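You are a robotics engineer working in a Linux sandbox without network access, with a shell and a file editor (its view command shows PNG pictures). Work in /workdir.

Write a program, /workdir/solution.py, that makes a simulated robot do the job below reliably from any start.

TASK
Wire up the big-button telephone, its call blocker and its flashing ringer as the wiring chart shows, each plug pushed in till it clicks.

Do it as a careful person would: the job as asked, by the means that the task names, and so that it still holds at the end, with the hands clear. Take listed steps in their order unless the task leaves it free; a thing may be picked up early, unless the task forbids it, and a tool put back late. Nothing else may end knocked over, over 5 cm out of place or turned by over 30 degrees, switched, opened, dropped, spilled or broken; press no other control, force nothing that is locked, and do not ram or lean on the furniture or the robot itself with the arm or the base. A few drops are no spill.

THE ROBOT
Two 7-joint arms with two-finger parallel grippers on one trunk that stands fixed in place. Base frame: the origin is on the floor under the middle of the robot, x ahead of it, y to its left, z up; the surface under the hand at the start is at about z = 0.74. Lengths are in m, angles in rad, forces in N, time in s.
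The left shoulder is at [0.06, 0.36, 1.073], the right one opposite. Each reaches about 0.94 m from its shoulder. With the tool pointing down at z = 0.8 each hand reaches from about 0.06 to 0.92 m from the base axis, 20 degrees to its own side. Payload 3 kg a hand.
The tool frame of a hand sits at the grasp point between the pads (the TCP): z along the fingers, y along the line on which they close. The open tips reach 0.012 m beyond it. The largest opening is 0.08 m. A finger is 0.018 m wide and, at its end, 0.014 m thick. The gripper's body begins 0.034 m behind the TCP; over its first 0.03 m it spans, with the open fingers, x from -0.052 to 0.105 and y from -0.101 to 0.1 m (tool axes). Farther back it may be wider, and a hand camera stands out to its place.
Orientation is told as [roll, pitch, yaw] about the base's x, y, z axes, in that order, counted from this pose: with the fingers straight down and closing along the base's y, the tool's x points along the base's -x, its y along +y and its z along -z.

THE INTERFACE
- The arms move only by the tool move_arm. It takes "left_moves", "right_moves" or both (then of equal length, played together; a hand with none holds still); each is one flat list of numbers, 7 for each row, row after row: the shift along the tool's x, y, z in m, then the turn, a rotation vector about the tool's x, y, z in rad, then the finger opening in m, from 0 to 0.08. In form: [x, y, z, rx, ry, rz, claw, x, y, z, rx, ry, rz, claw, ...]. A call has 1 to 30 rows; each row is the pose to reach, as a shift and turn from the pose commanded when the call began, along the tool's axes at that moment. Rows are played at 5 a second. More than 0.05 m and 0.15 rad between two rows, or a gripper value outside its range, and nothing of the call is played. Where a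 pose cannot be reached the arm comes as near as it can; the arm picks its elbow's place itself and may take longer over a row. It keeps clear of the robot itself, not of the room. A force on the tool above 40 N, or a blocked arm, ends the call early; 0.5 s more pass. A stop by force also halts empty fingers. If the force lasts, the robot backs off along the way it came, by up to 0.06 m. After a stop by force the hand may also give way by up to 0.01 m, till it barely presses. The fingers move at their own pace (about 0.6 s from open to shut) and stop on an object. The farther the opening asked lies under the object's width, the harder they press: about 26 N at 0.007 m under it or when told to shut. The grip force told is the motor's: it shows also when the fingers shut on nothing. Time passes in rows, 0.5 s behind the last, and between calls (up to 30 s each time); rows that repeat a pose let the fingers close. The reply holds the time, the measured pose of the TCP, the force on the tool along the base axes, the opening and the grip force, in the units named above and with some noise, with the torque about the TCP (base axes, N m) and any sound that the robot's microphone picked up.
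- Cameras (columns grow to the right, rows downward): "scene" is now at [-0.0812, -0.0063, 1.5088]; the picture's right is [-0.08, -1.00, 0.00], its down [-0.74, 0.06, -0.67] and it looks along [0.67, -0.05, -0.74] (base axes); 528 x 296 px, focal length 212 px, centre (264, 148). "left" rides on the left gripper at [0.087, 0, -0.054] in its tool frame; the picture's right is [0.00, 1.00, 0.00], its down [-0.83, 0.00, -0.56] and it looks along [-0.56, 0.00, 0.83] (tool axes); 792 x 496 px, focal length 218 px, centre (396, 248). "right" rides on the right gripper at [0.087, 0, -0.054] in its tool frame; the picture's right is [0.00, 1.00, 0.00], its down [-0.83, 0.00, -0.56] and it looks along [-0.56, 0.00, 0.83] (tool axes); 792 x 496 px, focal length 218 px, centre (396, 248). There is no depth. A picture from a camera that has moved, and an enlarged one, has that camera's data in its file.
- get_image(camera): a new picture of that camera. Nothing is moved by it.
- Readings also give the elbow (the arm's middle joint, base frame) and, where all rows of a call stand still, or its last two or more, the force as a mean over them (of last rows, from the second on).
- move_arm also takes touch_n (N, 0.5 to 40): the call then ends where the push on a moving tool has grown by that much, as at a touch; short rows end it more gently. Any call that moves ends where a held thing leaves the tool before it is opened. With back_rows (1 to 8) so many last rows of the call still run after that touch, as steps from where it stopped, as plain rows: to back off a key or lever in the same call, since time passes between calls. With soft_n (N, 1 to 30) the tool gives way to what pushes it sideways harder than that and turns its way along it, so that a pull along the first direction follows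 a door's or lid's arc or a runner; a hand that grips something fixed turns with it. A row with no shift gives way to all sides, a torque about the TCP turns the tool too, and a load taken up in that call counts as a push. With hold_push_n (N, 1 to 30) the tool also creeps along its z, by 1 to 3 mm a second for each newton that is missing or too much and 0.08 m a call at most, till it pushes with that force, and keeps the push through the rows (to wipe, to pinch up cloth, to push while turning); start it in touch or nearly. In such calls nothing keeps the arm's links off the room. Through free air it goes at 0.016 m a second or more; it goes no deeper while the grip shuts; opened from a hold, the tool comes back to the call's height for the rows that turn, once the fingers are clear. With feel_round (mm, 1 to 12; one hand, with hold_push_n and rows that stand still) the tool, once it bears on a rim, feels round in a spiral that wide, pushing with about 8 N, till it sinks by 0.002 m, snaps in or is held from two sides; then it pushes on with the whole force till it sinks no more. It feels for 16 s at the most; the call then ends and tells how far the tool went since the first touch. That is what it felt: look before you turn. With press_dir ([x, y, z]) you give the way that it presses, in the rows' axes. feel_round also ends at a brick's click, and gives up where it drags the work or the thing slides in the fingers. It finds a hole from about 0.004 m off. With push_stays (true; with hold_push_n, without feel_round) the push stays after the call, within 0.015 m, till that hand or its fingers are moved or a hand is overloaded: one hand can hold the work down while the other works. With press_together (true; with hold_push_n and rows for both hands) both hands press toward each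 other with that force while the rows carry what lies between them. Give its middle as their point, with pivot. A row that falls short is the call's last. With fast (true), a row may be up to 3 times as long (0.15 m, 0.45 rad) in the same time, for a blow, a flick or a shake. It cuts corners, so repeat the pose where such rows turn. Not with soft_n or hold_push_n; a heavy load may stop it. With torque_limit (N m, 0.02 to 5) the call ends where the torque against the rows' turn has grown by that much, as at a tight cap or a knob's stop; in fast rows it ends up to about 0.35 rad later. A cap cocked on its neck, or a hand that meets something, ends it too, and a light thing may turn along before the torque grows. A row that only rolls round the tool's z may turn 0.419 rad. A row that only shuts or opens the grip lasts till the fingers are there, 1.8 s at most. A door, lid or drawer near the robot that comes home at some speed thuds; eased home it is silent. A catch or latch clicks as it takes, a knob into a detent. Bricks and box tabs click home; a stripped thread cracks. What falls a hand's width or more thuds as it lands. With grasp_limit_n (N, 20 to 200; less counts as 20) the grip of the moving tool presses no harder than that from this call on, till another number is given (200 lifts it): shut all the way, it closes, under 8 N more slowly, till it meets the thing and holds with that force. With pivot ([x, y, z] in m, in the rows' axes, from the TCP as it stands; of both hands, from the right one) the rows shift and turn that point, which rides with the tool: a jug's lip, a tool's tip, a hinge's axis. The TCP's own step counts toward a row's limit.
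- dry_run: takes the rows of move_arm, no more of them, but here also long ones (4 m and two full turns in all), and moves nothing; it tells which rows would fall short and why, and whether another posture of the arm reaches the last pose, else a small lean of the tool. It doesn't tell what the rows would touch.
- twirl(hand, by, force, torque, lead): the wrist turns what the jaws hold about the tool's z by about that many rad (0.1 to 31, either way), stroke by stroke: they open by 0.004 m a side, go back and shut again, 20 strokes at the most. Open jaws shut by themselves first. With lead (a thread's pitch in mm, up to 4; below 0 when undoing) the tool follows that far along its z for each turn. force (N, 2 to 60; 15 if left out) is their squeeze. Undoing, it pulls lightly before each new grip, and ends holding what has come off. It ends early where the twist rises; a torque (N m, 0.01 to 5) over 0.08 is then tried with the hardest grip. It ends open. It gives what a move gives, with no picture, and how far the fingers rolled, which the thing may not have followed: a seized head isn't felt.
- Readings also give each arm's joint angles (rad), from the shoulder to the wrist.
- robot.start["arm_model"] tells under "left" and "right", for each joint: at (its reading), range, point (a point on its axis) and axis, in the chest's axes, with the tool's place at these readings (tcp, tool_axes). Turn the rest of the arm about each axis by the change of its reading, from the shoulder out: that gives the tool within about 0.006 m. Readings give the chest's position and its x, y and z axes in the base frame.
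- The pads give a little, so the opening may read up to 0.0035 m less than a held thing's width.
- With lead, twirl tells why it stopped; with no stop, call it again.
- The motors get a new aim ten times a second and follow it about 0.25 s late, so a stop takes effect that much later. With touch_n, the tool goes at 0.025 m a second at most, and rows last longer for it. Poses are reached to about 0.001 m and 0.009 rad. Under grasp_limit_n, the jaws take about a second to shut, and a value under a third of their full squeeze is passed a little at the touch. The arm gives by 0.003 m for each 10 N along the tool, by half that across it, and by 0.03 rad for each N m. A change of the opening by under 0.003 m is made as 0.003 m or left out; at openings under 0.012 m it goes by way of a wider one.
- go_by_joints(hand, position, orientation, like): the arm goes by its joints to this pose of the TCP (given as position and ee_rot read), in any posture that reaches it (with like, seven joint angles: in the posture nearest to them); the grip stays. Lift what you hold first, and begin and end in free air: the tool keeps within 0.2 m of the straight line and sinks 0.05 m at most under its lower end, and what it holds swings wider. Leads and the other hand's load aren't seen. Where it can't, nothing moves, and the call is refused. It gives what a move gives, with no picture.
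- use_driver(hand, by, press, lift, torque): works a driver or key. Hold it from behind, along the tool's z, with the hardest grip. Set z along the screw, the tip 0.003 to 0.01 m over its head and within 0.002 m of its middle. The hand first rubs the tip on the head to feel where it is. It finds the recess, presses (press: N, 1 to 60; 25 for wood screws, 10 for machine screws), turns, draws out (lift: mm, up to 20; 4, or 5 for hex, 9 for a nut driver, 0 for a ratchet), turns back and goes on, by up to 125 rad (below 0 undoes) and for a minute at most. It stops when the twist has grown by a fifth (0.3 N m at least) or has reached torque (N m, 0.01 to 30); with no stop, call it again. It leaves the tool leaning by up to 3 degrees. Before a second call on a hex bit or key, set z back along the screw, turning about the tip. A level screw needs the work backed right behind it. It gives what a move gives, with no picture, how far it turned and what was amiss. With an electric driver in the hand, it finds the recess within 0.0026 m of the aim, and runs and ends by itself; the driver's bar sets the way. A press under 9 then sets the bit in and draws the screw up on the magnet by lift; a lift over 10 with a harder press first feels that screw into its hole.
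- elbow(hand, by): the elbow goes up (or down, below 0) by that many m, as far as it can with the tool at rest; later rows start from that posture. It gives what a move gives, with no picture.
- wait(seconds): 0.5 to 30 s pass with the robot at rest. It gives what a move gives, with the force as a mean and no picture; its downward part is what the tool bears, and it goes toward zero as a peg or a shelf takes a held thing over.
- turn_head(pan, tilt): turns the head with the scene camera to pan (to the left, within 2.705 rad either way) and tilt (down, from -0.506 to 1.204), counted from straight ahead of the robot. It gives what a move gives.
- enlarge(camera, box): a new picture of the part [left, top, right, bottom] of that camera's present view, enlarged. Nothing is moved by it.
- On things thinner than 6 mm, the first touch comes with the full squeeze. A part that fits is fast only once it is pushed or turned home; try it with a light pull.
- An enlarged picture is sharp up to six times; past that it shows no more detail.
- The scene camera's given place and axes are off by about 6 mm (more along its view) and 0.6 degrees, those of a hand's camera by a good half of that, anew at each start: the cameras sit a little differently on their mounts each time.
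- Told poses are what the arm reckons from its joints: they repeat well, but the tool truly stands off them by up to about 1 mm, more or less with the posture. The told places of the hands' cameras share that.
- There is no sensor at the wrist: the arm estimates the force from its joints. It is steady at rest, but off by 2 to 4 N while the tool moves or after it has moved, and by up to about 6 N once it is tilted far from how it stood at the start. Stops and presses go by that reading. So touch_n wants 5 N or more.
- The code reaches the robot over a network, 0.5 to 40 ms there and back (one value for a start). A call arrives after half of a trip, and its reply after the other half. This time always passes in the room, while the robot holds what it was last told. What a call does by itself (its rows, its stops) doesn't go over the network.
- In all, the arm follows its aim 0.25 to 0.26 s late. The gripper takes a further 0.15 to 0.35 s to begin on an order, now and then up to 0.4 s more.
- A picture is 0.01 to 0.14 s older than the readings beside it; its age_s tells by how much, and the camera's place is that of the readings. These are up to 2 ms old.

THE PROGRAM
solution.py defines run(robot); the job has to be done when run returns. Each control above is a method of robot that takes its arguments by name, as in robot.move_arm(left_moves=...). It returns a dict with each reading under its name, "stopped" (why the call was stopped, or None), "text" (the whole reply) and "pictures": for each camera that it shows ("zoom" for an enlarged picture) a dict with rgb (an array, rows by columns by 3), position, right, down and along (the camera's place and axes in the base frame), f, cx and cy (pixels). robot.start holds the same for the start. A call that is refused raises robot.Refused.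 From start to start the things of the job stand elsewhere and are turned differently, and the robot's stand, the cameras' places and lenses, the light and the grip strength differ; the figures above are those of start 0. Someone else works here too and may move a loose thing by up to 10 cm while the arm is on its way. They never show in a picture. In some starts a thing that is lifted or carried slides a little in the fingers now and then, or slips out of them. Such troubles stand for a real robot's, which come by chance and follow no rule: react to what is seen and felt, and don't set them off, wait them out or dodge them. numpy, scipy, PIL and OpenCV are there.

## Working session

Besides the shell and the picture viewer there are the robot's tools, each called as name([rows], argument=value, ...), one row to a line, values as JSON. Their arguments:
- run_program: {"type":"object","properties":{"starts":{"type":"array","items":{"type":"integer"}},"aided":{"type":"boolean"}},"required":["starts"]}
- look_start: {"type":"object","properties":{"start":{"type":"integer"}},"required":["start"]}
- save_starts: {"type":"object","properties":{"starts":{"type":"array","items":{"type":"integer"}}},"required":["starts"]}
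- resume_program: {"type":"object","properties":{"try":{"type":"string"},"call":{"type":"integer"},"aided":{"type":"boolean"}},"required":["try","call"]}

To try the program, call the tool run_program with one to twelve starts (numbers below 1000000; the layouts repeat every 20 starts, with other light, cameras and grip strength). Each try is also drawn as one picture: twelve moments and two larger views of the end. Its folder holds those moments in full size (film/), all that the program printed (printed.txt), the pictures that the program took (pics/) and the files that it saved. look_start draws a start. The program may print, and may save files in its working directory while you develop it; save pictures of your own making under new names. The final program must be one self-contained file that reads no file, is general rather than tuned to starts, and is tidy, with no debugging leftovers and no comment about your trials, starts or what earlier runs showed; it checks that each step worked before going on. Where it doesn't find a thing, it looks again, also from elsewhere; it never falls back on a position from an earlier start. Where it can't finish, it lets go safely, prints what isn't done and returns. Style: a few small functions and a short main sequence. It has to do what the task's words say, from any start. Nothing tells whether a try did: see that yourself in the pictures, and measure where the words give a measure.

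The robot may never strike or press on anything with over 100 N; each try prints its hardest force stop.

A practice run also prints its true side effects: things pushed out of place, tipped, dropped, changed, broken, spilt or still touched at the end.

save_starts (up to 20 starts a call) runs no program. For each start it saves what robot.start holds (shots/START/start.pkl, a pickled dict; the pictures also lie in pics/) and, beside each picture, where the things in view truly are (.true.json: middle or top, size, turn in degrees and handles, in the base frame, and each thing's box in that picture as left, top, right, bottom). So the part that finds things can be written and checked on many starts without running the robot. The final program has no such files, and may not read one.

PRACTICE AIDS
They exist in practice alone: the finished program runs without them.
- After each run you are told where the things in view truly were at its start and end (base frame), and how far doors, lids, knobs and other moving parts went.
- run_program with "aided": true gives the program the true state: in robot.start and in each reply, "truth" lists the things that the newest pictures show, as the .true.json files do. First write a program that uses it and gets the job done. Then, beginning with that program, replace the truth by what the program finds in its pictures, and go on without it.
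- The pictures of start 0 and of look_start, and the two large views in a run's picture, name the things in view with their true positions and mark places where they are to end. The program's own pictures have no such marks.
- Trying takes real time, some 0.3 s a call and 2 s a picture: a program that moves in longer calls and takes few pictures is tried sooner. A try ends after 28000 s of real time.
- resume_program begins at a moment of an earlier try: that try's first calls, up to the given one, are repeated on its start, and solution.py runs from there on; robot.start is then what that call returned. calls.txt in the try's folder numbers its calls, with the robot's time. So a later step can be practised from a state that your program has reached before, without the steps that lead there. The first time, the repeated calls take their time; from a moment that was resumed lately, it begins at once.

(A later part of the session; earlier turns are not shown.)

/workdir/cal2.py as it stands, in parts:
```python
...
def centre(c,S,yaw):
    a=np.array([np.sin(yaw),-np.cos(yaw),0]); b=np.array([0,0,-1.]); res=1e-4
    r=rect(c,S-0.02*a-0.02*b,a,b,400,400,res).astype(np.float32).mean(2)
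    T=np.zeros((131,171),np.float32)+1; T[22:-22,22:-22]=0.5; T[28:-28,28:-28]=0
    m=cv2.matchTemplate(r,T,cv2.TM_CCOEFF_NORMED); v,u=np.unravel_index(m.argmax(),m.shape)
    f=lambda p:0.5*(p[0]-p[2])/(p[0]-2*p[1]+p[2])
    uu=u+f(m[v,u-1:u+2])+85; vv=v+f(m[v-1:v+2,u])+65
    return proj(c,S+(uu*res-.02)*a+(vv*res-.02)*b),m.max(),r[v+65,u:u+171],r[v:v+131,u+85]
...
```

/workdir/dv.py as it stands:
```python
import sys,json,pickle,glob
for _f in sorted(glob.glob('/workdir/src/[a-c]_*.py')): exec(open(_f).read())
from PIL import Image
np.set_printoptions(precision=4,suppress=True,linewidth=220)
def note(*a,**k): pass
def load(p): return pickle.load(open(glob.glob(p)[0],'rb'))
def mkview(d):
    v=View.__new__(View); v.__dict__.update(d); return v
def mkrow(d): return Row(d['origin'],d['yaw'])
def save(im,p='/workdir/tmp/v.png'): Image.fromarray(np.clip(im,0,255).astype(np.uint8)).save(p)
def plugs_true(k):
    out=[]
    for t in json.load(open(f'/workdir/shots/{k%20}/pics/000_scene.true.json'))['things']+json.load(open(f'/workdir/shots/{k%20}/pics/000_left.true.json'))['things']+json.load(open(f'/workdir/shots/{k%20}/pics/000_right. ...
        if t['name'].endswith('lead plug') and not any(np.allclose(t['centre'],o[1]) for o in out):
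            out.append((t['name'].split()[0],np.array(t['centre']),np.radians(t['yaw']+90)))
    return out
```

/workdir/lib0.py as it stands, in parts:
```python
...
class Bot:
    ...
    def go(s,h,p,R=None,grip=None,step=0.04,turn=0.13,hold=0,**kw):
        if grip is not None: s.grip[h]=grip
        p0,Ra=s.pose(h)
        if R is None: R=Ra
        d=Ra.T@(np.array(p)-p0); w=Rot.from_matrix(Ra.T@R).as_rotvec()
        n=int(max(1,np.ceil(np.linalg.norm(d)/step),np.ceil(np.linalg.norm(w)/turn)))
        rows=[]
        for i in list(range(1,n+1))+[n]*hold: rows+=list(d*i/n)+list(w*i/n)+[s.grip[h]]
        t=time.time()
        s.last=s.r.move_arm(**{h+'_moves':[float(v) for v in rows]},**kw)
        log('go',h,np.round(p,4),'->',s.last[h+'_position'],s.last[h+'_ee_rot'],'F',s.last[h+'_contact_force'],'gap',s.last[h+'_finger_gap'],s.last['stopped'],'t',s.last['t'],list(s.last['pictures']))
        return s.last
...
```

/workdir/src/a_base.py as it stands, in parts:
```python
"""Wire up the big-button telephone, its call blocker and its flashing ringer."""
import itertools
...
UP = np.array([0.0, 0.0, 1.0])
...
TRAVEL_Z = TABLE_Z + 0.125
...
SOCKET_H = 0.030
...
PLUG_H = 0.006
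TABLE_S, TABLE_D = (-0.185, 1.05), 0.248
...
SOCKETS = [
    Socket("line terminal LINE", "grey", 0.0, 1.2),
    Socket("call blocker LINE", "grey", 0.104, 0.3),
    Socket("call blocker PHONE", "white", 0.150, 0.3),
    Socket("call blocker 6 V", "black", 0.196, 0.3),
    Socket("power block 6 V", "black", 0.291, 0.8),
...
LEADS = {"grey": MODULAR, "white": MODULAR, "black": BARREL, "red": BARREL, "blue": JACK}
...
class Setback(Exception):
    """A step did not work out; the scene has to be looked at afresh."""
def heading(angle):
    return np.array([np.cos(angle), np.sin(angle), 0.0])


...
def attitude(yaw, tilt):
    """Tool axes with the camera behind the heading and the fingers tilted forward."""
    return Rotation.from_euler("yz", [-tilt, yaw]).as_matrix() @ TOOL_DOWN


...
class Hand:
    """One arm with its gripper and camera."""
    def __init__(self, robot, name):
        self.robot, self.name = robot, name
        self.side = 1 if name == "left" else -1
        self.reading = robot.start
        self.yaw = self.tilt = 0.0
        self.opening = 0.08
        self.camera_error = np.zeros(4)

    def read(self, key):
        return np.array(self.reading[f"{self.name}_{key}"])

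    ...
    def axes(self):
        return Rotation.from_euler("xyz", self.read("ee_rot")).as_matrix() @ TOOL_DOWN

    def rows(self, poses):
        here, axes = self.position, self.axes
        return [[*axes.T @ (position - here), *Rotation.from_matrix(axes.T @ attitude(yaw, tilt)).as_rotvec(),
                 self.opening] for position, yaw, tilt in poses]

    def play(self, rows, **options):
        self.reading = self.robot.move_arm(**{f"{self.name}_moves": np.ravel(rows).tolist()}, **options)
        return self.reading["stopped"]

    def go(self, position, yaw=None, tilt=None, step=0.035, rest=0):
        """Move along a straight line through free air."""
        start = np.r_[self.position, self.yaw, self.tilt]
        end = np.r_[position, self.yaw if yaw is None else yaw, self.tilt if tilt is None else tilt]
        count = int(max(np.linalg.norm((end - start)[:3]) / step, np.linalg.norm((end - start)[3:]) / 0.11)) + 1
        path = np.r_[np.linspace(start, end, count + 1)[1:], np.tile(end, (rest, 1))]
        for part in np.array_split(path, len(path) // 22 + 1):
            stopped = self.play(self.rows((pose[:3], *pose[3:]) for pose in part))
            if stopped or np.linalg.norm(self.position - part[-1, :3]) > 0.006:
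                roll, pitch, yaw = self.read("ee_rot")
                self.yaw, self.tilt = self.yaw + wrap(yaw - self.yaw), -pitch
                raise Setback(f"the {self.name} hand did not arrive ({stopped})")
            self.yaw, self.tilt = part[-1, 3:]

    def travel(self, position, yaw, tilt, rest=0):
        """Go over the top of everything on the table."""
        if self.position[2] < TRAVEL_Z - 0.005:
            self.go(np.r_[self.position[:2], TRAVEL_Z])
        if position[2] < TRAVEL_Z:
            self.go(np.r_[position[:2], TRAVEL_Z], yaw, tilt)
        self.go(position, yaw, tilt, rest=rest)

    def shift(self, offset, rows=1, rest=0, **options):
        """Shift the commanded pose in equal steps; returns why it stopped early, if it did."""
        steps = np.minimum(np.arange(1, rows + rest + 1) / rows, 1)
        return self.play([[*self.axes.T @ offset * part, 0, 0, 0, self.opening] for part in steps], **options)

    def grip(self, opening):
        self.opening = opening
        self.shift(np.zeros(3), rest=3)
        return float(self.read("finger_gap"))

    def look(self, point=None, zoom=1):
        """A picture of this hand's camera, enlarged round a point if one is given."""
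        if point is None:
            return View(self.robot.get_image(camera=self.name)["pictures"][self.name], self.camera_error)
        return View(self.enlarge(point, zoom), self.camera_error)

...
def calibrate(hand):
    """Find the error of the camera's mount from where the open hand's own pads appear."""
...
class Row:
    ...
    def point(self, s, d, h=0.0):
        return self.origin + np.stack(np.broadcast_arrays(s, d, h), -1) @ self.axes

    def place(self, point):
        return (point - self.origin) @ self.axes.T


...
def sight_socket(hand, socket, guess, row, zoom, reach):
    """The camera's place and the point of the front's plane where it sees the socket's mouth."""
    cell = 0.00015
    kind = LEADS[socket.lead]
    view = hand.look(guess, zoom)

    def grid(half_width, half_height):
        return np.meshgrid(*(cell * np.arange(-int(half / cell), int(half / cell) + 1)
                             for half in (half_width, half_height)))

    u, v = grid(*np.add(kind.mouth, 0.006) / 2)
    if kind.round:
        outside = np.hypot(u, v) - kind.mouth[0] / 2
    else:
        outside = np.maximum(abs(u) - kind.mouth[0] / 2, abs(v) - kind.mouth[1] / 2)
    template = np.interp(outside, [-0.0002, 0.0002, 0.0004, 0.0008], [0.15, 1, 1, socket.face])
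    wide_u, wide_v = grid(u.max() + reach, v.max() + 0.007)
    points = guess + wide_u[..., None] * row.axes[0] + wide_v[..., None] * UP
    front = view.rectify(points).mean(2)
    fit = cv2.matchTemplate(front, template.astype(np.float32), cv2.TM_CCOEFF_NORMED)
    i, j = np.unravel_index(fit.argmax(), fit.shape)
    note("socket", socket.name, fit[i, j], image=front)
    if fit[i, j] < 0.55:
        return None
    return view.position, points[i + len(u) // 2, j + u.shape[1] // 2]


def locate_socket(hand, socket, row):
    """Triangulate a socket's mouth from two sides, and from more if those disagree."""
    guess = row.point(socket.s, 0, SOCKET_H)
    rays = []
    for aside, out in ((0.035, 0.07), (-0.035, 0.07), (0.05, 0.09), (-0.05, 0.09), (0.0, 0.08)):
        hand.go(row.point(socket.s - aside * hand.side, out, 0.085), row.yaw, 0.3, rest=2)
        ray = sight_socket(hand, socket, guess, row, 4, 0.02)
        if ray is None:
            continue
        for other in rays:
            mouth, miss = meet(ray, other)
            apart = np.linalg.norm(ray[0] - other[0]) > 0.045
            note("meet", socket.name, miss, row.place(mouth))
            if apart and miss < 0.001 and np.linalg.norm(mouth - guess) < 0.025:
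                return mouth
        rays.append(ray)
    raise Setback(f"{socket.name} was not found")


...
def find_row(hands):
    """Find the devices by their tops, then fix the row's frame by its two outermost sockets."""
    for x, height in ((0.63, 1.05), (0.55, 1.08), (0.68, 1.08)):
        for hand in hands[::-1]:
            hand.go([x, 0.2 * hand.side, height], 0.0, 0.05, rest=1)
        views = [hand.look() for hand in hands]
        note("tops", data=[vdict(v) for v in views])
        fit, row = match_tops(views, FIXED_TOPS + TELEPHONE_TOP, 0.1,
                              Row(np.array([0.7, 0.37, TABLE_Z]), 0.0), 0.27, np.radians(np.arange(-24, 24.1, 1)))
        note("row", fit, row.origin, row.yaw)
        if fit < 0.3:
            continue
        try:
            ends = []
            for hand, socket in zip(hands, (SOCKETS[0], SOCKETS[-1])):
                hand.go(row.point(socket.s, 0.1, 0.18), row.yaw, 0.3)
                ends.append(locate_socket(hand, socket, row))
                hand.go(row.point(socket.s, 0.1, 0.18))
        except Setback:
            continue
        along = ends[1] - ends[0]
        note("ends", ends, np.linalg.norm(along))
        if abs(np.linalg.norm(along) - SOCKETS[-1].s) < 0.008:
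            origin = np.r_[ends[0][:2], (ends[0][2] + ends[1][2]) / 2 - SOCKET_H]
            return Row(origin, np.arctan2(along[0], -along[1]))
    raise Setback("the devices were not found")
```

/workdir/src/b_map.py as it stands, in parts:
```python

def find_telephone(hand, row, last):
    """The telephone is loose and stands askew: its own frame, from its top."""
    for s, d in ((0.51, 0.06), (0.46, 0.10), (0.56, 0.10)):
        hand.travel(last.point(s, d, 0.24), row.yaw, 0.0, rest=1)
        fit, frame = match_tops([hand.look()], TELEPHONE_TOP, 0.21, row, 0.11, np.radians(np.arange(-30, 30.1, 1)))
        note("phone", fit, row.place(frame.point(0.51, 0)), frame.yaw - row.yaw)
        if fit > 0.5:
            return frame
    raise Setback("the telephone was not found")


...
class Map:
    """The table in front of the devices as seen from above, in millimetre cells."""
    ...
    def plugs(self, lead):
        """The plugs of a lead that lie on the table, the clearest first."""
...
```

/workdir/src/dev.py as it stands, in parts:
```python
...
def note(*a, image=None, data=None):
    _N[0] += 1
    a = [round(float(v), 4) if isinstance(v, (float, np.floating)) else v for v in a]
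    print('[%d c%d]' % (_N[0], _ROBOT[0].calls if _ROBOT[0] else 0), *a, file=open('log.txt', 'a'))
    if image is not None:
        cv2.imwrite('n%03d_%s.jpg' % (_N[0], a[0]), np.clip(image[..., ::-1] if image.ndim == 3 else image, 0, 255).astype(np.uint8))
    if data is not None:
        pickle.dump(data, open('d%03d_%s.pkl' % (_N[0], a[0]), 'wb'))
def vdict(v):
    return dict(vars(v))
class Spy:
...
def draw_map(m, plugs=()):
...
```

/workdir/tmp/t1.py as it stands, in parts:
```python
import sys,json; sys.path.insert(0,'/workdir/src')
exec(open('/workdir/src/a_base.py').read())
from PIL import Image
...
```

```bash
cd /workdir && python3 - <<'E'
s=open('/workdir/src/a_base.py').read()
s=s.replace('''    def go(self, position''','''    def reaches(self, poses):
        reply = self.robot.dry_run(**{f"{self.name}_moves": np.ravel(self.rows(poses)).tolist()})
        return "fall short" not in reply["text"]

    def go(self, position''')
s=s.replace('''        self.reading = self.robot.move_arm(**{f"{self.name}_moves": np.ravel(rows).tolist()}, **options)
''','''        self.reading = self.robot.move_arm(**{f"{self.name}_moves": np.ravel(rows).tolist()}, **options)
        self.clicked = self.clicked or "snap" in (self.reading.get("heard") or "")
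''')
s=s.replace('''        self.opening = 0.08
''','''        self.opening = 0.08
        self.clicked = False
''')
s=s.replace('''        hand.go(row.point(socket.s - aside * hand.side, out, 0.085), row.yaw, 0.3, rest=2)
''','''        station = row.point(socket.s - aside * hand.side, out, 0.085)
        move = hand.go if np.linalg.norm(station - hand.position) < 0.11 and hand.tilt == 0.3 else hand.travel
        move(station, row.yaw, 0.3, rest=2)
''')
s=s.replace('''            ends = []
            for hand, socket in zip(hands, (SOCKETS[0], SOCKETS[-1])):
                hand.go(row.point(socket.s, 0.1, 0.18), row.yaw, 0.3)
                ends.append(locate_socket(hand, socket, row))
                hand.go(row.point(socket.s, 0.1, 0.18))
''','''            ends = [locate_socket(hands[0], SOCKETS[0], row), locate_socket(hands[1], SOCKETS[-1], row)]
''')
s=s.replace("hand.go([x, 0.2 * hand.side, height], 0.0, 0.05, rest=1)","hand.travel(np.array([x, 0.2 * hand.side, height]), 0.0, 0.05, rest=1)")
s=s.replace('''        note("tops", data=[vdict(v) for v in views])
''','')
s=s.replace('''    note("socket", socket.name, fit[i, j], image=front)''','''    note("socket", socket.name, fit[i, j], image=front if fit[i, j] < 0.8 else None)''')
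s=s.replace("if fit[i, j] < 0.55:","if fit[i, j] < 0.65:").replace("if fit < 0.3:","if fit < 0.4:")
s=s.replace('''    guess = row.point(socket.s, 0, SOCKET_H)
''','''    guess = row.point(socket.s, 0, SOCKET_H)
    hand.opening = 0.08
''')
open('/workdir/src/a_base.py','w').write(s)
s=open('/workdir/src/b_map.py').read()
s=s.replace("if fit > 0.5:","if fit > 0.45:").replace('''    for s, d in ((0.51, 0.06), (0.46, 0.10), (0.56, 0.10)):
        hand.travel(last.point(s, d, 0.24), row.yaw, 0.0, rest=1)
''','''    hand.opening = 0.08
    for s, d in ((0.51, 0.03), (0.46, 0.08), (0.56, 0.08)):
        hand.travel(row.point(s, d, 0.24), row.yaw, 0.1, rest=1)
''').replace("def find_telephone(hand, row, last):","def find_telephone(hand, row):")
open('/workdir/src/b_map.py','w').write(s)
E
cat > src/c_act.py <<'E'


# ---------------------------------------------------------------- the bench

TILT = 0.3
TIPS_H = 0.0141  # height of the TCP when the tilted fingertips touch the table
HOLD_BACK = 0.006  # the TCP grips this far behind the middle of a plug's body
LANE_D, CARRY_H = 0.135, 0.055
GRIPPER = np.array([(x, y, -0.034) for x in (-0.018, 0.018) for y in np.arange(-0.1, 0.101, 0.005)]
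                   + [(x, y, z) for x, z in ((-0.052, -0.046), (0.087, -0.041)) for y in (-0.018, 0, 0.018)]
                   + [(x, y, z) for x in (-0.009, 0.009) for y, z in
                      ((-0.026, 0.012), (0, 0.012), (0.026, 0.012), (-0.045, -0.012), (0.045, -0.012))])


class Bench:
    """The hands, where the devices stand and which sockets have their plugs."""

    def __init__(self, robot):
        self.hands = [Hand(robot, "left"), Hand(robot, "right")]
        self.row = self.phone = None
        self.wired = set()
        self.failures = []

    def frame(self, socket):
        return self.phone if socket.name.startswith("telephone") else self.row

    def open_sockets(self, lead):
        return [socket for socket in SOCKETS if socket.lead == lead and socket not in self.wired]

    def clearance(self, position, yaw, tilt):
        """How far the gripper stays off the devices and the plugs in them."""
        row, phone = self.row, self.phone
        blocks = [(row, -0.034, 0.034, 0, 0.058), (row, 0.08, 0.365, 0, 0.062), (row, 0.66, 0.78, 0, 0.06),
                  (row, 0.73, 0.77, -0.03, 0.09), (phone, 0.41, 0.61, 0, 0.06), (phone, 0.545, 0.595, -0.008, 0.094)]
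        blocks += [(self.frame(socket), socket.s - 0.008, socket.s + 0.008, 0.036, 0.035) for socket in self.wired]
        points = position + GRIPPER @ attitude(yaw, tilt).T
        gaps = []
        for frame, left, right, front, top in blocks:
            s, d, h = frame.place(points).T
            gaps.append(np.max([left - s, s - right, d - front, h - top], axis=0).min())
        return min(gaps)

    def station(self, hand, outer):
        s = 0.375 - hand.side * (0.44 if outer else 0.15)
        hand.opening = 0.08
        hand.travel(self.row.point(s, 0.06, 0.18), self.row.yaw, -0.2, rest=1)

    def survey(self):
        """Map the table from four places; the hands end up out of each other's way."""
        views = []
        for hand in sorted(self.hands, key=lambda hand: abs(self.row.place(hand.position)[0] - 0.375)):
            for outer in (False, True):
                self.station(hand, outer)
                views.append(hand.look())
        return Map(views, self.row, self.phone)


def grasp_pose(plug):
    return plug.centre - HOLD_BACK * heading(plug.yaw) + (TIPS_H + 0.001 - PLUG_H) * UP, plug.yaw, TILT


def hover_pose(plug):
    return np.r_[(plug.centre + 0.055 * heading(plug.yaw))[:2], TRAVEL_Z], plug.yaw, -0.05


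def touch_down(hand, position, yaw, tilt):
    """Lower the fingertips till they touch, then lift them just clear; how much too high they stand."""
    hand.go(position + 0.022 * UP, yaw, tilt)
    if not hand.shift(-0.026 * UP, rows=7, touch_n=6):
        hand.shift(-0.003 * UP, rows=2, touch_n=5)
    excess = hand.position[2] + 0.001 - position[2]
    hand.shift(0.001 * UP)
    return excess


def pick(bench, hand, plug):
    """Look at a plug from close above and take it by the sides of its body."""
    kind = LEADS[plug.lead]
    hand.opening = kind.width + 0.008
    hand.travel(*hover_pose(plug), rest=1)
    close = Map([hand.look()], bench.row, bench.phone)
    seen = [other for other in close.plugs(plug.lead) if np.linalg.norm(other.centre - plug.centre) < 0.02]
    note("close", [(p.lead, bench.row.place(p.centre), round(p.yaw, 2), round(p.fit, 2), int(p.clutter)) for p in seen], image=crop_map(close, seen, plug))
    if not seen or abs(seen[0].yaw - plug.yaw) > 0.6 or bench.clearance(*grasp_pose(seen[0])) < 0.002:
        raise Setback(f"the {plug.lead} plug does not lie as it seemed")
    position, yaw, tilt = grasp_pose(seen[0])
    hand.go(position + 0.06 * UP, yaw, tilt)
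    excess = touch_down(hand, position, yaw, tilt)
    if excess > 0.006:
        raise Setback(f"something is in the way of the fingers at the {plug.lead} plug")
    gap = hand.grip(0)
    note("grip", excess, gap, hand.read("gripper_force"), bench.row.place(hand.position))
    if abs(gap + 0.001 - kind.width) > 0.002:
        raise Setback(f"the fingers did not close on the {plug.lead} plug")
    hand.held_below = hand.position[2] - (plug.centre[2] - min(-excess, 0.002) * (excess < 0.002))
    s, d, _ = bench.row.place(hand.position)
    hand.go(bench.row.point(s, d, CARRY_H))


def put_down(bench, hand):
    """Set what the hand holds on the table and lift the open fingers off it."""
    if hand.opening == 0 and hand.read("finger_gap") > 0.003:
        hand.shift((bench.row.origin[2] + TIPS_H + 0.005 - hand.position[2]) * UP, rows=8, touch_n=6)
    hand.grip(max(hand.opening, 0.024))
    hand.go(np.r_[hand.position[:2], max(hand.position[2], TRAVEL_Z)])


def carry(bench, hand, position, yaw):
    """Take the held plug low along the free lane in front of the devices."""
    s, d, _ = bench.row.place(hand.position)
    if d < LANE_D - 0.01:
        hand.go(bench.row.point(s, LANE_D, CARRY_H))
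    hand.go(position, yaw, step=0.025)


def insert(bench, hand, socket, mouth):
    """Feel the held plug's tip into the mouth and push till it clicks."""
    frame, kind = bench.frame(socket), LEADS[socket.lead]
    ahead = heading(frame.yaw)
    home = np.r_[mouth[:2], bench.row.origin[2] + SOCKET_H + hand.held_below] - (0.013 + HOLD_BACK) * ahead
    before = home - (kind.tip + 0.006) * ahead
    carry(bench, hand, frame.point(socket.s, LANE_D, CARRY_H), frame.yaw)
    hand.go(np.r_[before[:2], hand.position[2]] - 0.004 * ahead)
    hand.clicked = False
    for aside, up in PROBES:
        for _ in range(2):
            hand.go(before + (aside * frame.axes[0] + up * UP) / 1000, rest=1)
        hand.shift((kind.tip + 0.005) * ahead, rows=8, touch_n=9)
        note("probe", aside, up, frame.place(hand.position) - frame.place(home), hand.read("contact_force"))
        if hand.clicked or (home - hand.position) @ ahead < kind.tip - 0.005:
            break
        hand.shift(-0.005 * ahead)
    else:
        raise Setback(f"the plug found no way into {socket.name}")
    while not hand.clicked and (hand.position - home) @ ahead < 0.035 and -hand.read("contact_force") @ ahead < 32:
        stopped = hand.shift(0.001 * ahead, rest=1)
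        note("push", frame.place(hand.position) - frame.place(home), hand.read("contact_force"))
        if stopped:
            break
    if not hand.clicked:
        raise Setback(f"the plug did not click into {socket.name}")
    bench.wired.add(socket)
    hand.grip(kind.width + 0.008)
    hand.go(np.r_[hand.position[:2] - 0.01 * ahead[:2], TRAVEL_Z])


PROBES = [(0, 0), (0, -2.2), (0, 2.2), (0, -4.4), (0, 4.4), (2, 0), (-2, 0), (0, 6.6), (0, -6.6)]


def connect(bench, hand, plug, socket):
    if bench.frame(socket) is bench.phone:
        bench.phone = find_telephone(hand, bench.row)
    mouth = locate_socket(hand, socket, bench.frame(socket))
    pick(bench, hand, plug)
    try:
        insert(bench, hand, socket, mouth)
    except Setback:
        if hand.opening == 0 and hand.read("finger_gap") > 0.003:
            s, d, h = bench.frame(socket).place(hand.position)
            hand.go(bench.frame(socket).point(s, max(d, 0.11), h))
        raise
    finally:
        if bench.frame(socket) is bench.phone and hand.opening > 0:
            bench.phone = find_telephone(hand, bench.row)


def rake(bench, plug):
    """Draw a plug away from the devices with the backs of the shut fingers."""
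    row, tilt = bench.row, 0.4
    out = row.axes[1]
    start = plug.centre - 0.02 * out + (TIPS_H + 0.0015 - PLUG_H) * UP
    while bench.clearance(start, row.yaw, tilt) < 0.003:
        start = start + 0.001 * out
    moved = plug
    while bench.clearance(*grasp_pose(moved)) < 0.014 and row.place(moved.centre)[1] < 0.2:
        moved = moved._replace(centre=moved.centre + 0.002 * out)
    way = moved.centre - 0.014 * out - start
    hand = bench.hands[int(start[1] < 0)]
    hand.opening = 0
    hand.travel(start + 0.06 * UP, row.yaw, tilt)
    excess = touch_down(hand, start, row.yaw, tilt)
    stopped = hand.shift(way @ out * out, rows=16, touch_n=12)
    note("rake", plug.lead, row.place(start), way @ out, excess, stopped)
    hand.go(np.r_[hand.position[:2] - 0.002 * out[:2], TRAVEL_Z])


def move_lead(bench, hand, plug, s, yaw):
    pick(bench, hand, plug)
    carry(bench, hand, bench.row.point(s, LANE_D + 0.015, CARRY_H), yaw)
    put_down(bench, hand)


def work_on(bench, plug, mates):
    """Take one plug a step nearer to its socket."""
    row, sockets = bench.row, bench.open_sockets(plug.lead)
    s = row.place(plug.centre)[0]
    if bench.clearance(*grasp_pose(plug)) < 0.005:
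        return rake(bench, plug)
    hands = [hand for hand in bench.hands if hand.reaches([hover_pose(plug), grasp_pose(plug)])]
    if not hands:
        raise Setback(f"neither hand can take the {plug.lead} plug")
    if len(sockets) == 2 and not mates:
        middle = (sockets[0].s + sockets[1].s) / 2
        side = 1 if row.place(plug.centre - 0.15 * heading(plug.yaw))[0] > middle else -1
        hands.sort(key=lambda hand: -hand.side * (0.375 - middle))
        return move_lead(bench, hands[0], plug, middle - 0.2 * side, row.yaw + 1.3 * side)
    socket = sockets[-1] if mates and s > row.place(mates[0].centre)[0] else sockets[0]
    frame = bench.frame(socket)
    front = frame.point(socket.s, 0.0, 0.04)
    for hand in sorted(hands, key=lambda hand: -hand.side * front[1]):
        if hand.reaches([grasp_pose(plug), (frame.point(socket.s, LANE_D, CARRY_H), frame.yaw, TILT), (front, frame.yaw, TILT)]):
            note("connect", hand.name, socket.name)
            return connect(bench, hand, plug, socket)
    move_lead(bench, hands[0], plug, row.place(np.array([front[0], 0, 0]))[0], row.yaw)


def next_plug(bench, table):
    """The plug to deal with now, and the other loose end of its lead if that is in sight."""
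    loose = [plug for lead in LEADS for plug in table.plugs(lead)[:len(bench.open_sockets(lead))]]
    note("survey", image=draw_map(table, loose)[0], data=([vdict(v) for v in table.views], vars(bench.row), vars(bench.phone)))
    if not loose:
        raise Setback("no loose plug is in sight")

    def mates(plug):
        return [other for other in loose if other.lead == plug.lead and other is not plug]

    def effort(plug):
        begun = len(bench.open_sockets(plug.lead)) == 1
        hemmed = bench.clearance(*grasp_pose(plug)) < 0.005
        failed = sum(lead == plug.lead and np.linalg.norm(centre - plug.centre) < 0.015 for lead, centre in bench.failures)
        rank = ("black", "grey", "blue", "white", "red").index(plug.lead)
        if hemmed:
            return -10 + 6 * failed - bench.row.place(plug.centre)[1]
        worst = max(other.clutter for other in [plug] + mates(plug))
        return 0.5 * rank - 4 * begun - 3 * (not begun and not mates(plug)) + 3 * failed + (plug.clutter + worst) / 100

    plug = min(loose, key=effort)
    note("chosen", plug.lead, bench.row.place(plug.centre), plug.yaw - bench.row.yaw, effort(plug))
    return plug, mates(plug)


def run(robot):
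    robot = Spy(robot)
    bench = Bench(robot)
    for hand in bench.hands:
        calibrate(hand)
    bench.row = find_row(bench.hands)
    bench.phone = find_telephone(bench.hands[1], bench.row)
    for _ in range(MAX_STEPS):
        plug = None
        try:
            table = bench.survey()
            if len(bench.wired) == len(SOCKETS):
                break
            plug, mates = next_plug(bench, table)
            work_on(bench, plug, mates)
        except Setback as setback:
            note("SETBACK", setback)
            if plug:
                bench.failures.append((plug.lead, plug.centre))
            for hand in bench.hands:
                put_down(bench, hand)
    note("end", len(bench.wired), image=draw_map(table)[0])
    for socket in SOCKETS:
        if socket not in bench.wired:
            print(f"Not done: {socket.lead} plug in {socket.name}")
E
cat >> src/dev.py <<'E'
def crop_map(m, plugs, at):
    a, b = draw_map(m, plugs)
    x, y = ((m.row.place(at.centre)[:2] - [TABLE_S[0], 0]) * 1000).astype(int)
    x0 = max(x - 80, 0)
    return cv2.resize(np.hstack([a[:, x0:x0 + 160], b[:, x0:x0 + 160]]), None, fx=2, fy=2)
MAX_STEPS = 22
E
cat > build.sh <<'E'
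cd /workdir && cat src/a_base.py src/b_map.py src/c_act.py src/dev.py > solution.py && python3 -m py_compile solution.py
E
sh build.sh
```

```text
(no output)
```

run_program(starts=[0,5,9])

```text
start 0: the program ran to its end; ended at 522 s after 384 calls; force stops 1, the hardest at 40 N; side effects: none; picture: runs/014_start0/film.png
truly, at the start (base frame, m): grey telephone lead middle [0.569, 0.105, 0.743]; grey lead plug middle [0.603, 0.254, 0.746], turned -13.0 degrees; grey lead plug middle [0.533, -0.043, 0.746], turned 167.0 degrees; white telephone lead middle [0.474, -0.033, 0.743]; white lead plug middle [0.468, 0.223, 0.746], turned -6.0 degrees; white lead plug middle [0.467, -0.289, 0.746], turned 180.0 degrees; blue telephone lead middle [0.486, -0.252, 0.743]; blue lead plug middle [0.493, -0.083, 0.746], turned -2.0 degrees; blue lead plug middle [0.48, -0.42, 0.746], turned 178.0 degrees; black telephone lead middle [0.569, -0.119, 0.743]; black lead plug middle [0.576, 0.038, 0.746], turned -3.0 degrees; black lead plug middle [0.562, -0.275, 0.746], turned 177.0 degrees; red telephone lead middle [0.462, 0.01, 0.744]; red lead plug middle [0.517, 0.309, 0.746], turned -2.0 degrees; red lead plug middle [0.404, -0.29, 0.746], turned 169.0 degrees; big-button telephone handset middle [0.714, -0.301, 0.815], turned -92.0 degrees
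truly, at the end (base frame, m): grey telephone lead middle [0.497, 0.14, 0.743]; grey lead plug middle [0.519, 0.29, 0.746], turned -4.0 degrees; grey lead plug middle [0.453, -0.005, 0.746], turned 161.0 degrees; white telephone lead middle [0.453, -0.032, 0.743]; white lead plug middle [0.468, 0.224, 0.746], turned -1.0 degrees; white lead plug middle [0.467, -0.288, 0.746], turned -177.0 degrees; blue telephone lead middle [0.484, -0.354, 0.752]; blue lead plug middle [0.609, -0.282, 0.77], turned -92.0 degrees; blue lead plug middle [0.48, -0.493, 0.746], turned -149.0 degrees; black telephone lead middle [0.492, 0.078, 0.748]; black lead plug middle [0.533, 0.223, 0.746], turned -15.0 degrees; black lead plug middle [0.524, -0.016, 0.748], turned -100.0 degrees; red telephone lead middle [0.45, 0.013, 0.744]; red lead plug middle [0.508, 0.313, 0.746], turned -10.0 degrees; big-button telephone handset middle [0.715, -0.301, 0.815], turned -92.0 degrees; big-button telephone middle [0.717, -0.241, 0.773], turned -92.0 degrees
Not done: grey plug in line terminal LINE
Not done: grey plug in call blocker LINE
Not done: white plug in call blocker PHONE
Not done: black plug in call blocker 6 V
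Not done: black plug in power block 6 V
Not done: red plug in power block 9 V
Not done: white plug in telephone LINE
Not done: blue plug in flashing ringer BELL
Not done: red plug in flashing ringer 9 V

start 5: the program ran to its end; ended at 1341 s after 1079 calls; force stops 2, the hardest at 40 N; side effects: none; picture: runs/014_start5/film.png
truly, at the start (base frame, m): grey telephone lead middle [0.592, 0.205, 0.743]; grey lead plug middle [0.61, 0.357, 0.746], turned -7.0 degrees; grey lead plug middle [0.572, 0.053, 0.746], turned 173.0 degrees; white telephone lead middle [0.556, -0.128, 0.743]; white lead plug middle [0.524, 0.127, 0.746], turned 7.0 degrees; white lead plug middle [0.588, -0.385, 0.746], turned -173.0 degrees; blue telephone lead middle [0.503, -0.166, 0.743]; blue lead plug middle [0.505, 0.003, 0.746], turned -1.0 degrees; blue lead plug middle [0.501, -0.334, 0.746], turned 179.0 degrees; black telephone lead middle [0.601, 0.004, 0.743]; black lead plug middle [0.62, 0.159, 0.746], turned -7.0 degrees; black lead plug middle [0.581, -0.151, 0.746], turned 173.0 degrees; red telephone lead middle [0.48, -0.007, 0.743]; red lead plug middle [0.493, 0.299, 0.746], turned -2.0 degrees; red lead plug middle [0.467, -0.313, 0.746], turned 178.0 degrees; big-button telephone handset middle [0.752, -0.246, 0.815], turned -96.0 degrees
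truly, at the end (base frame, m): grey telephone lead middle [0.592, 0.261, 0.752]; grey lead plug middle [0.707, 0.332, 0.77], turned -96.0 degrees; grey lead plug middle [0.537, 0.125, 0.746], turned 166.0 degrees; white telephone lead middle [0.564, 0.034, 0.753]; white lead plug middle [0.691, 0.183, 0.769], turned -95.0 degrees; white lead plug middle [0.658, -0.129, 0.77], turned -97.0 degrees; blue telephone lead middle [0.554, -0.282, 0.757]; blue lead plug middle [0.648, -0.219, 0.77], turned -96.0 degrees; blue lead plug middle [0.632, -0.356, 0.77], turned -96.0 degrees; black telephone lead middle [0.561, 0.097, 0.756]; black lead plug middle [0.684, 0.138, 0.771], turned -98.0 degrees; black lead plug middle [0.585, 0.023, 0.747], turned -103.0 degrees; red telephone lead middle [0.473, -0.222, 0.747]; red lead plug middle [0.572, 0.004, 0.746], turned -65.0 degrees; red lead plug middle [0.624, -0.411, 0.77], turned -97.0 degrees; big-button telephone handset middle [0.753, -0.245, 0.815], turned -96.0 degrees
Not done: grey plug in call blocker LINE
Not done: black plug in power block 6 V
Not done: red plug in power block 9 V

start 9: the program ran to its end; ended at 589 s after 351 calls; force stops 1, the hardest at 40 N; side effects: none; picture: runs/014_start9/film.png
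truly, at the start (base frame, m): grey telephone lead middle [0.682, 0.25, 0.743]; grey lead plug middle [0.657, 0.401, 0.746], turned 9.0 degrees; grey lead plug middle [0.706, 0.099, 0.746], turned -171.0 degrees; white telephone lead middle [0.686, 0.025, 0.743]; white lead plug middle [0.663, 0.281, 0.746], turned 7.0 degrees; white lead plug middle [0.711, -0.23, 0.746], turned -169.0 degrees; blue telephone lead middle [0.68, -0.173, 0.743]; blue lead plug middle [0.631, -0.012, 0.746], turned 16.0 degrees; blue lead plug middle [0.728, -0.335, 0.746], turned -165.0 degrees; black telephone lead middle [0.561, -0.054, 0.744]; black lead plug middle [0.458, -0.012, 0.669], turned 159.0 degrees; black lead plug middle [0.701, -0.112, 0.747], turned -137.0 degrees; red telephone lead middle [0.537, 0.058, 0.743]; red lead plug middle [0.493, 0.361, 0.746], turned 8.0 degrees; red lead plug middle [0.583, -0.245, 0.746], turned -172.0 degrees; big-button telephone handset middle [0.829, -0.125, 0.815], turned -83.0 degrees
truly, at the end (base frame, m): grey telephone lead middle [0.664, 0.245, 0.743]; grey lead plug middle [0.595, 0.381, 0.746], turned 31.0 degrees; grey lead plug middle [0.708, 0.099, 0.746], turned -169.0 degrees; white telephone lead middle [0.658, 0.02, 0.743]; white lead plug middle [0.607, 0.264, 0.746], turned 28.0 degrees; white lead plug middle [0.637, -0.234, 0.746], turned 173.0 degrees; blue telephone lead middle [0.622, -0.188, 0.743]; blue lead plug middle [0.604, -0.021, 0.746], turned 2.0 degrees; blue lead plug middle [0.67, -0.347, 0.746], turned -155.0 degrees; black telephone lead middle [0.541, -0.059, 0.731]; black lead plug middle [0.679, -0.106, 0.747], turned 78.0 degrees; red telephone lead middle [0.537, 0.058, 0.743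]; red lead plug middle [0.493, 0.361, 0.746], turned 8.0 degrees; red lead plug middle [0.583, -0.245, 0.746], turned -172.0 degrees; big-button telephone middle [0.822, -0.066, 0.773], turned -83.0 degrees; big-button telephone handset middle [0.829, -0.125, 0.815], turned -83.0 degrees
Not done: grey plug in line terminal LINE
Not done: grey plug in call blocker LINE
Not done: white plug in call blocker PHONE
Not done: black plug in call blocker 6 V
Not done: black plug in power block 6 V
Not done: red plug in power block 9 V
Not done: white plug in telephone LINE
Not done: blue plug in telephone BELL
Not done: blue plug in flashing ringer BELL
Not done: red plug in flashing ringer 9 V
```

```bash
cd /workdir && cat > lg.sh <<'E'
# usage: sh lg.sh rundir [grep-pattern]
grep -v -E "\] (socket|meet|survey|ends|row) ?" runs/$1/log.txt | grep -E "${2:-.}" | sed -e 's/np.float64//g; s/array//g; s/  */ /g' | cut -c1-150
E
sh lg.sh 014_start0 | head -70; echo; sh lg.sh 014_start9 | head -40
```

```text
[9 c19] phone 0.6005 [ 0.51 -0.003 0. ] 0.0
[11 c28] chosen grey [0.318 0.093 0.006] -1.764 -10.093
[12 c34] rake grey [0.318 0.073 0.0156] 0.032 0.0001 None
[14 c43] chosen black [0.549 0.058 0.006] -1.5721 -10.058
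[15 c49] rake black [0.549 0.038 0.0156] 0.06 0.0004 None
[17 c58] chosen black [0.238 0.053 0.006] 1.5695 -10.053
[18 c64] rake black [0.238 0.033 0.0156] 0.068 0.0001 None
[20 c73] chosen grey [0.0238 0.0328 0.006 ] 1.1681 -10.0328
[21 c79] rake grey [0.0238 0.0168 0.0156] 0.064 0.0021 None
[23 c88] chosen grey [0.01 0.095 0.006] 1.5695 -10.095
[24 c92] stopped stopped in row 7 (left hand): the force on the tool passed its limit at 40 N (the readings are from after the stop); the commanded po
[25 c94] rake grey [0.01 0.075 0.0156] 0.026 0.0002 None
[27 c103] chosen black [0.546 0.1103 0.006 ] -1.8513 1.2341
[28 c103] connect right power block 6 V
[32 c111] close [('black', ([0.545 , 0.1093, 0.006 ]), (-1.88), 1.36, 71)]
[33 c116] grip 0.0005 0.0111 26.3 [0.5388 0.1079 0.0158]
[34 c123] probe 0 0 [-0.0001 0.0069 -0.0004] [-1.2 -0.9 -1.9]
[35 c127] probe 0 -2.2 [-0.0005 0.0092 -0.0016] [-0.9 -0.4 -1. ]
[36 c131] probe 0 2.2 [-0.0001 0.0087 0.0008] [-0.7 -0.6 -2.9]
[37 c135] probe 0 -4.4 [-0.0002 0.0104 -0.0036] [-1.1 -0.7 -1. ]
[38 c139] probe 0 4.4 [-0.0004 0.0107 0.0044] [-0.7 -1.6 -0.3]
[39 c143] probe 2 0 [-0. 0.0064 -0.0002] [-0.1 3.2 -2.5]
[40 c147] probe -2 0 [-0.0015 0.0095 -0.0002] [-1. 0.4 -1.3]
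[41 c151] probe 0 6.6 [-0.0002 0.0105 0.0067] [-1.7 0.5 -1.1]
[42 c155] probe 0 -6.6 [ 0.0001 0.0103 -0.0062] [-0.7 -1.2 -0.7]
[43 c157] SETBACK the plug found no way into power block 6 V
[45 c170] chosen grey [-0.006 0.1052 0.006 ] 1.6219 -10.1052
[46 c176] rake grey [-0.006 0.0852 0.0156] 0.018 0.0001 None
[48 c185] chosen black [0.0738 0.0439 0.006 ] 1.1157 -10.0439
[49 c191] rake black [0.0738 0.0239 0.0156] 0.068 0.0002 None
[51 c200] chosen black [0.056 0.1029 0.006 ] 1.5346 -10.1029
[52 c206] rake black [0.056 0.0829 0.0156] 0.016 0.0001 None
[54 c215] chosen black [0.294 0.093 0.006] -0.0013 0.5178
[55 c215] connect right power block 6 V
[59 c223] close [('black', ([0.294, 0.093, 0.006]), (-0.03), 1.34, 0)]
[60 c228] grip 0.0005 0.0113 25.9 [0.2932 0.0995 0.0156]
[61 c235] probe 0 0 [-0.0003 0.0052 0.0001] [ 0. -1.6 -1.5]
[62 c239] probe 0 -2.2 [-0.0009 0.0081 -0.0018] [-0.7 -1.7 -0.6]
[63 c243] probe 0 2.2 [-0.0001 0.0068 0.0013] [-0.1 1. -3.9]
[64 c247] probe 0 -4.4 [-0.0004 0.0086 -0.0043] [-1.2 -0.3 -1.4]
[65 c251] probe 0 4.4 [-0.0011 0.0084 0.0031] [-1.3 -0.4 -2.2]
[66 c255] probe 2 0 [ 0.0005 0.0066 -0.0001] [ 0.9 0. -1.9]
[67 c259] probe -2 0 [-0.0016 0.0077 -0. ] [ 0.5 -2.2 -0.9]
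[68 c263] probe 0 6.6 [-0.0006 0.0086 0.0062] [-1.3 0.4 -1. ]
[69 c267] probe 0 -6.6 [-0.0001 0.0085 -0.007 ] [-1. -1. -0.1]
[70 c269] SETBACK the plug found no way into power block 6 V
[72 c282] chosen blue [0.362 0.133 0.006] 1.5695 1.4307
[73 c282] connect right telephone BELL
[74 c284] phone 0.6104 [ 0.51 -0.003 0. ] 0.0
[78 c292] close [('blue', ([0.362, 0.133, 0.006]), (1.54), 1.44, 8)]
[79 c297] grip 0.0002 0.0111 26.5 [0.3684 0.1329 0.0154]
[80 c303] probe 0 0 [0.0001 0.0045 0.0001] [ 0.1 0.1 -2.6]
[81 c304] push [0.0003 0.0045 0.0001] [-0.8 0. -4. ]
[82 c305] push [0.0002 0.0044 0.0002] [-4.1 -1.3 -3.8]
[83 c306] push [0.0002 0.0044 0.0003] [-7.1 -0.9 -3.6]
[84 c307] push [0.0002 0.0043 0.0002] [-10.6 -1.1 -1. ]
[85 c308] push [0.0002 0.004 0.0003] [-12.3 -1.2 -2.5]
[86 c309] push [0.0002 0.0033 0.0003] [-14.3 -2.8 0.3]
[87 c310] push [-0.0003 0.0028 0.0003] [-13.8 -2. -2. ]
[88 c311] push [-0.0004 0.0017 0.0003] [-15.2 -1.7 -1. ]
[89 c312] push [-0.0004 0.0007 0.0004] [-16.2 -0.6 -1.8]
[90 c313] heard snap
[91 c313] push [-0.0001 -0.0008 0.0002] [-14.4 -1.1 -0.9]
[92 c316] SETBACK the right hand did not arrive (None)
[93 c321] SETBACK the right hand did not arrive (None)
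[94 c326] SETBACK the right hand did not arrive (None)
[95 c331] SETBACK the right hand did not arrive (None)
[96 c336] SETBACK the right hand did not arrive (None)
[97 c341] SETBACK the right hand did not arrive (None)
[98 c346] SETBACK the right hand did not arrive (None)

[9 c19] phone 0.5736 [0.5137 0.0209 0. ] 0.0349
[11 c28] chosen blue [0.441 0.114 0.006] 1.7454 -10.114
[12 c34] rake blue [0.441 0.094 0.0156] 0.034 0.0 None
[14 c43] chosen white [0.15 0.057 0.006] 1.5708 -10.057
[15 c49] rake white [0.15 0.037 0.0156] 0.064 0.0035 None
[17 c58] chosen white [0.6601 0.0551 0.006 ] -1.4486 -10.0551
[18 c65] rake white [0.6601 0.0351 0.0156] 0.078 -0.0002 None
[20 c74] chosen blue [0.7577 0.0683 0.006 ] -0.8377 -10.0683
[21 c80] rake blue [0.7577 0.0483 0.0156] 0.028 -0.0002 None
[23 c89] chosen blue [0.7701 0.0895 0.006 ] -1.0995 -10.0895
[24 c95] rake blue [0.7701 0.0695 0.0156] 0.022 -0.0001 None
[26 c104] chosen black [0.546 0.053 0.006] -0.4363 -10.053
[27 c110] rake black [0.546 0.045 0.0156] 0.022 0.0142 None
[29 c119] chosen black [0.5459 0.0532 0.006 ] -0.4537 -10.0532
[30 c125] rake black [0.5459 0.0452 0.0156] 0.024 0.0137 None
[32 c134] chosen grey [0.034 0.0522 0.006 ] 1.6232 -10.0522
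[33 c140] rake grey [0.034 0.0322 0.0156] 0.068 -0.0005 None
[35 c149] chosen grey [0.336 0.0292 0.006 ] -1.466 -10.0292
[36 c155] rake grey [0.336 0.0312 0.0156] 0.07 0.0117 None
[38 c164] chosen grey [0.335 0.03 0.006] -1.466 -10.03
[39 c170] rake grey [0.335 0.031 0.0156] 0.069 0.0118 None
[41 c179] chosen grey [0.3351 0.0303 0.006 ] -1.4835 -10.0303
[42 c185] rake grey [0.3351 0.0313 0.0156] 0.069 0.012 None
[44 c194] chosen grey [0.3351 0.0302 0.006 ] -1.4835 -10.0302
[45 c200] rake grey [0.3351 0.0312 0.0156] 0.069 0.0118 None
[47 c209] chosen grey [0.335 0.0294 0.006 ] -1.4486 -10.0294
[48 c213] stopped stopped in row 5 (left hand): the force on the tool passed its limit at 40 N (the readings are from after the stop); the commanded p
[49 c215] rake grey [0.335 0.0314 0.0156] 0.07 0.0121 None
[51 c224] chosen grey [0.335 0.0298 0.006 ] -1.466 -10.0298
[52 c230] rake grey [0.335 0.0308 0.0156] 0.069 0.012 None
[54 c239] chosen grey [0.335 0.0291 0.006 ] -1.4486 -10.0291
[55 c245] rake grey [0.335 0.0311 0.0156] 0.07 0.012 None
[57 c254] chosen grey [0.335 0.0289 0.006 ] -1.4311 -10.0289
[58 c260] rake grey [0.335 0.0309 0.0156] 0.07 0.012 None
[60 c269] chosen grey [0.335 0.0291 0.006 ] -1.4311 -10.0291
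[61 c275] rake grey [0.335 0.0311 0.0156] 0.07 0.0117 None
[63 c284] chosen grey [0.335 0.0284 0.006 ] -1.4311 -10.0284
[64 c290] rake grey [0.335 0.0314 0.0156] 0.069 0.012 None
[66 c299] chosen grey [0.336 0.0288 0.006 ] -1.4486 -10.0288
[67 c305] rake grey [0.336 0.0318 0.0156] 0.069 0.012 None
```

```bash
cd /workdir && sed -n '90,94p;313,322p' runs/014_start0/calls.txt | cut -c1-420; cat > sv.py <<'E'
import sys,glob,cv2,numpy as np
fs=sorted(glob.glob(f'/workdir/runs/{sys.argv[1]}/n*_survey.jpg')+glob.glob(f'/workdir/runs/{sys.argv[1]}/n*_end.jpg'),key=lambda f:int(f.split('/n')[-1].split('_')[0]))
a=int(sys.argv[2]) if len(sys.argv)>2 else 0; b=int(sys.argv[3]) if len(sys.argv)>3 else a+12
ims=[]
for f in fs[a:b]:
    im=cv2.imread(f)[:,20:1170]; im=cv2.resize(im,None,fx=.72,fy=.72,interpolation=cv2.INTER_AREA); cv2.putText(im,f.split('/n')[-1][:4],(2,14),0,.5,(255,255,255),1); im[-2:]=0; ims.append(im)
if len(ims)%2: ims.append(ims[0]*0)
n=len(ims)//2
cv2.imwrite('/workdir/tmp/v.png',np.hstack([np.vstack(ims[:n]),np.vstack(ims[n:])])); print(len(fs))
E
python3 sv.py 014_start0 0 12
```

```text
90 146.2 s move_arm
91 147.2 s move_arm
92 149.3 s move_arm
93 150.0 s move_arm
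94 153.7 s move_arm
313 451.9 s move_arm
314 452.8 s move_arm
315 453.8 s move_arm
316 454.7 s move_arm
317 455.6 s move_arm
318 456.5 s move_arm
319 457.5 s move_arm
320 458.4 s move_arm
321 459.3 s move_arm
322 460.2 s move_arm
12
```

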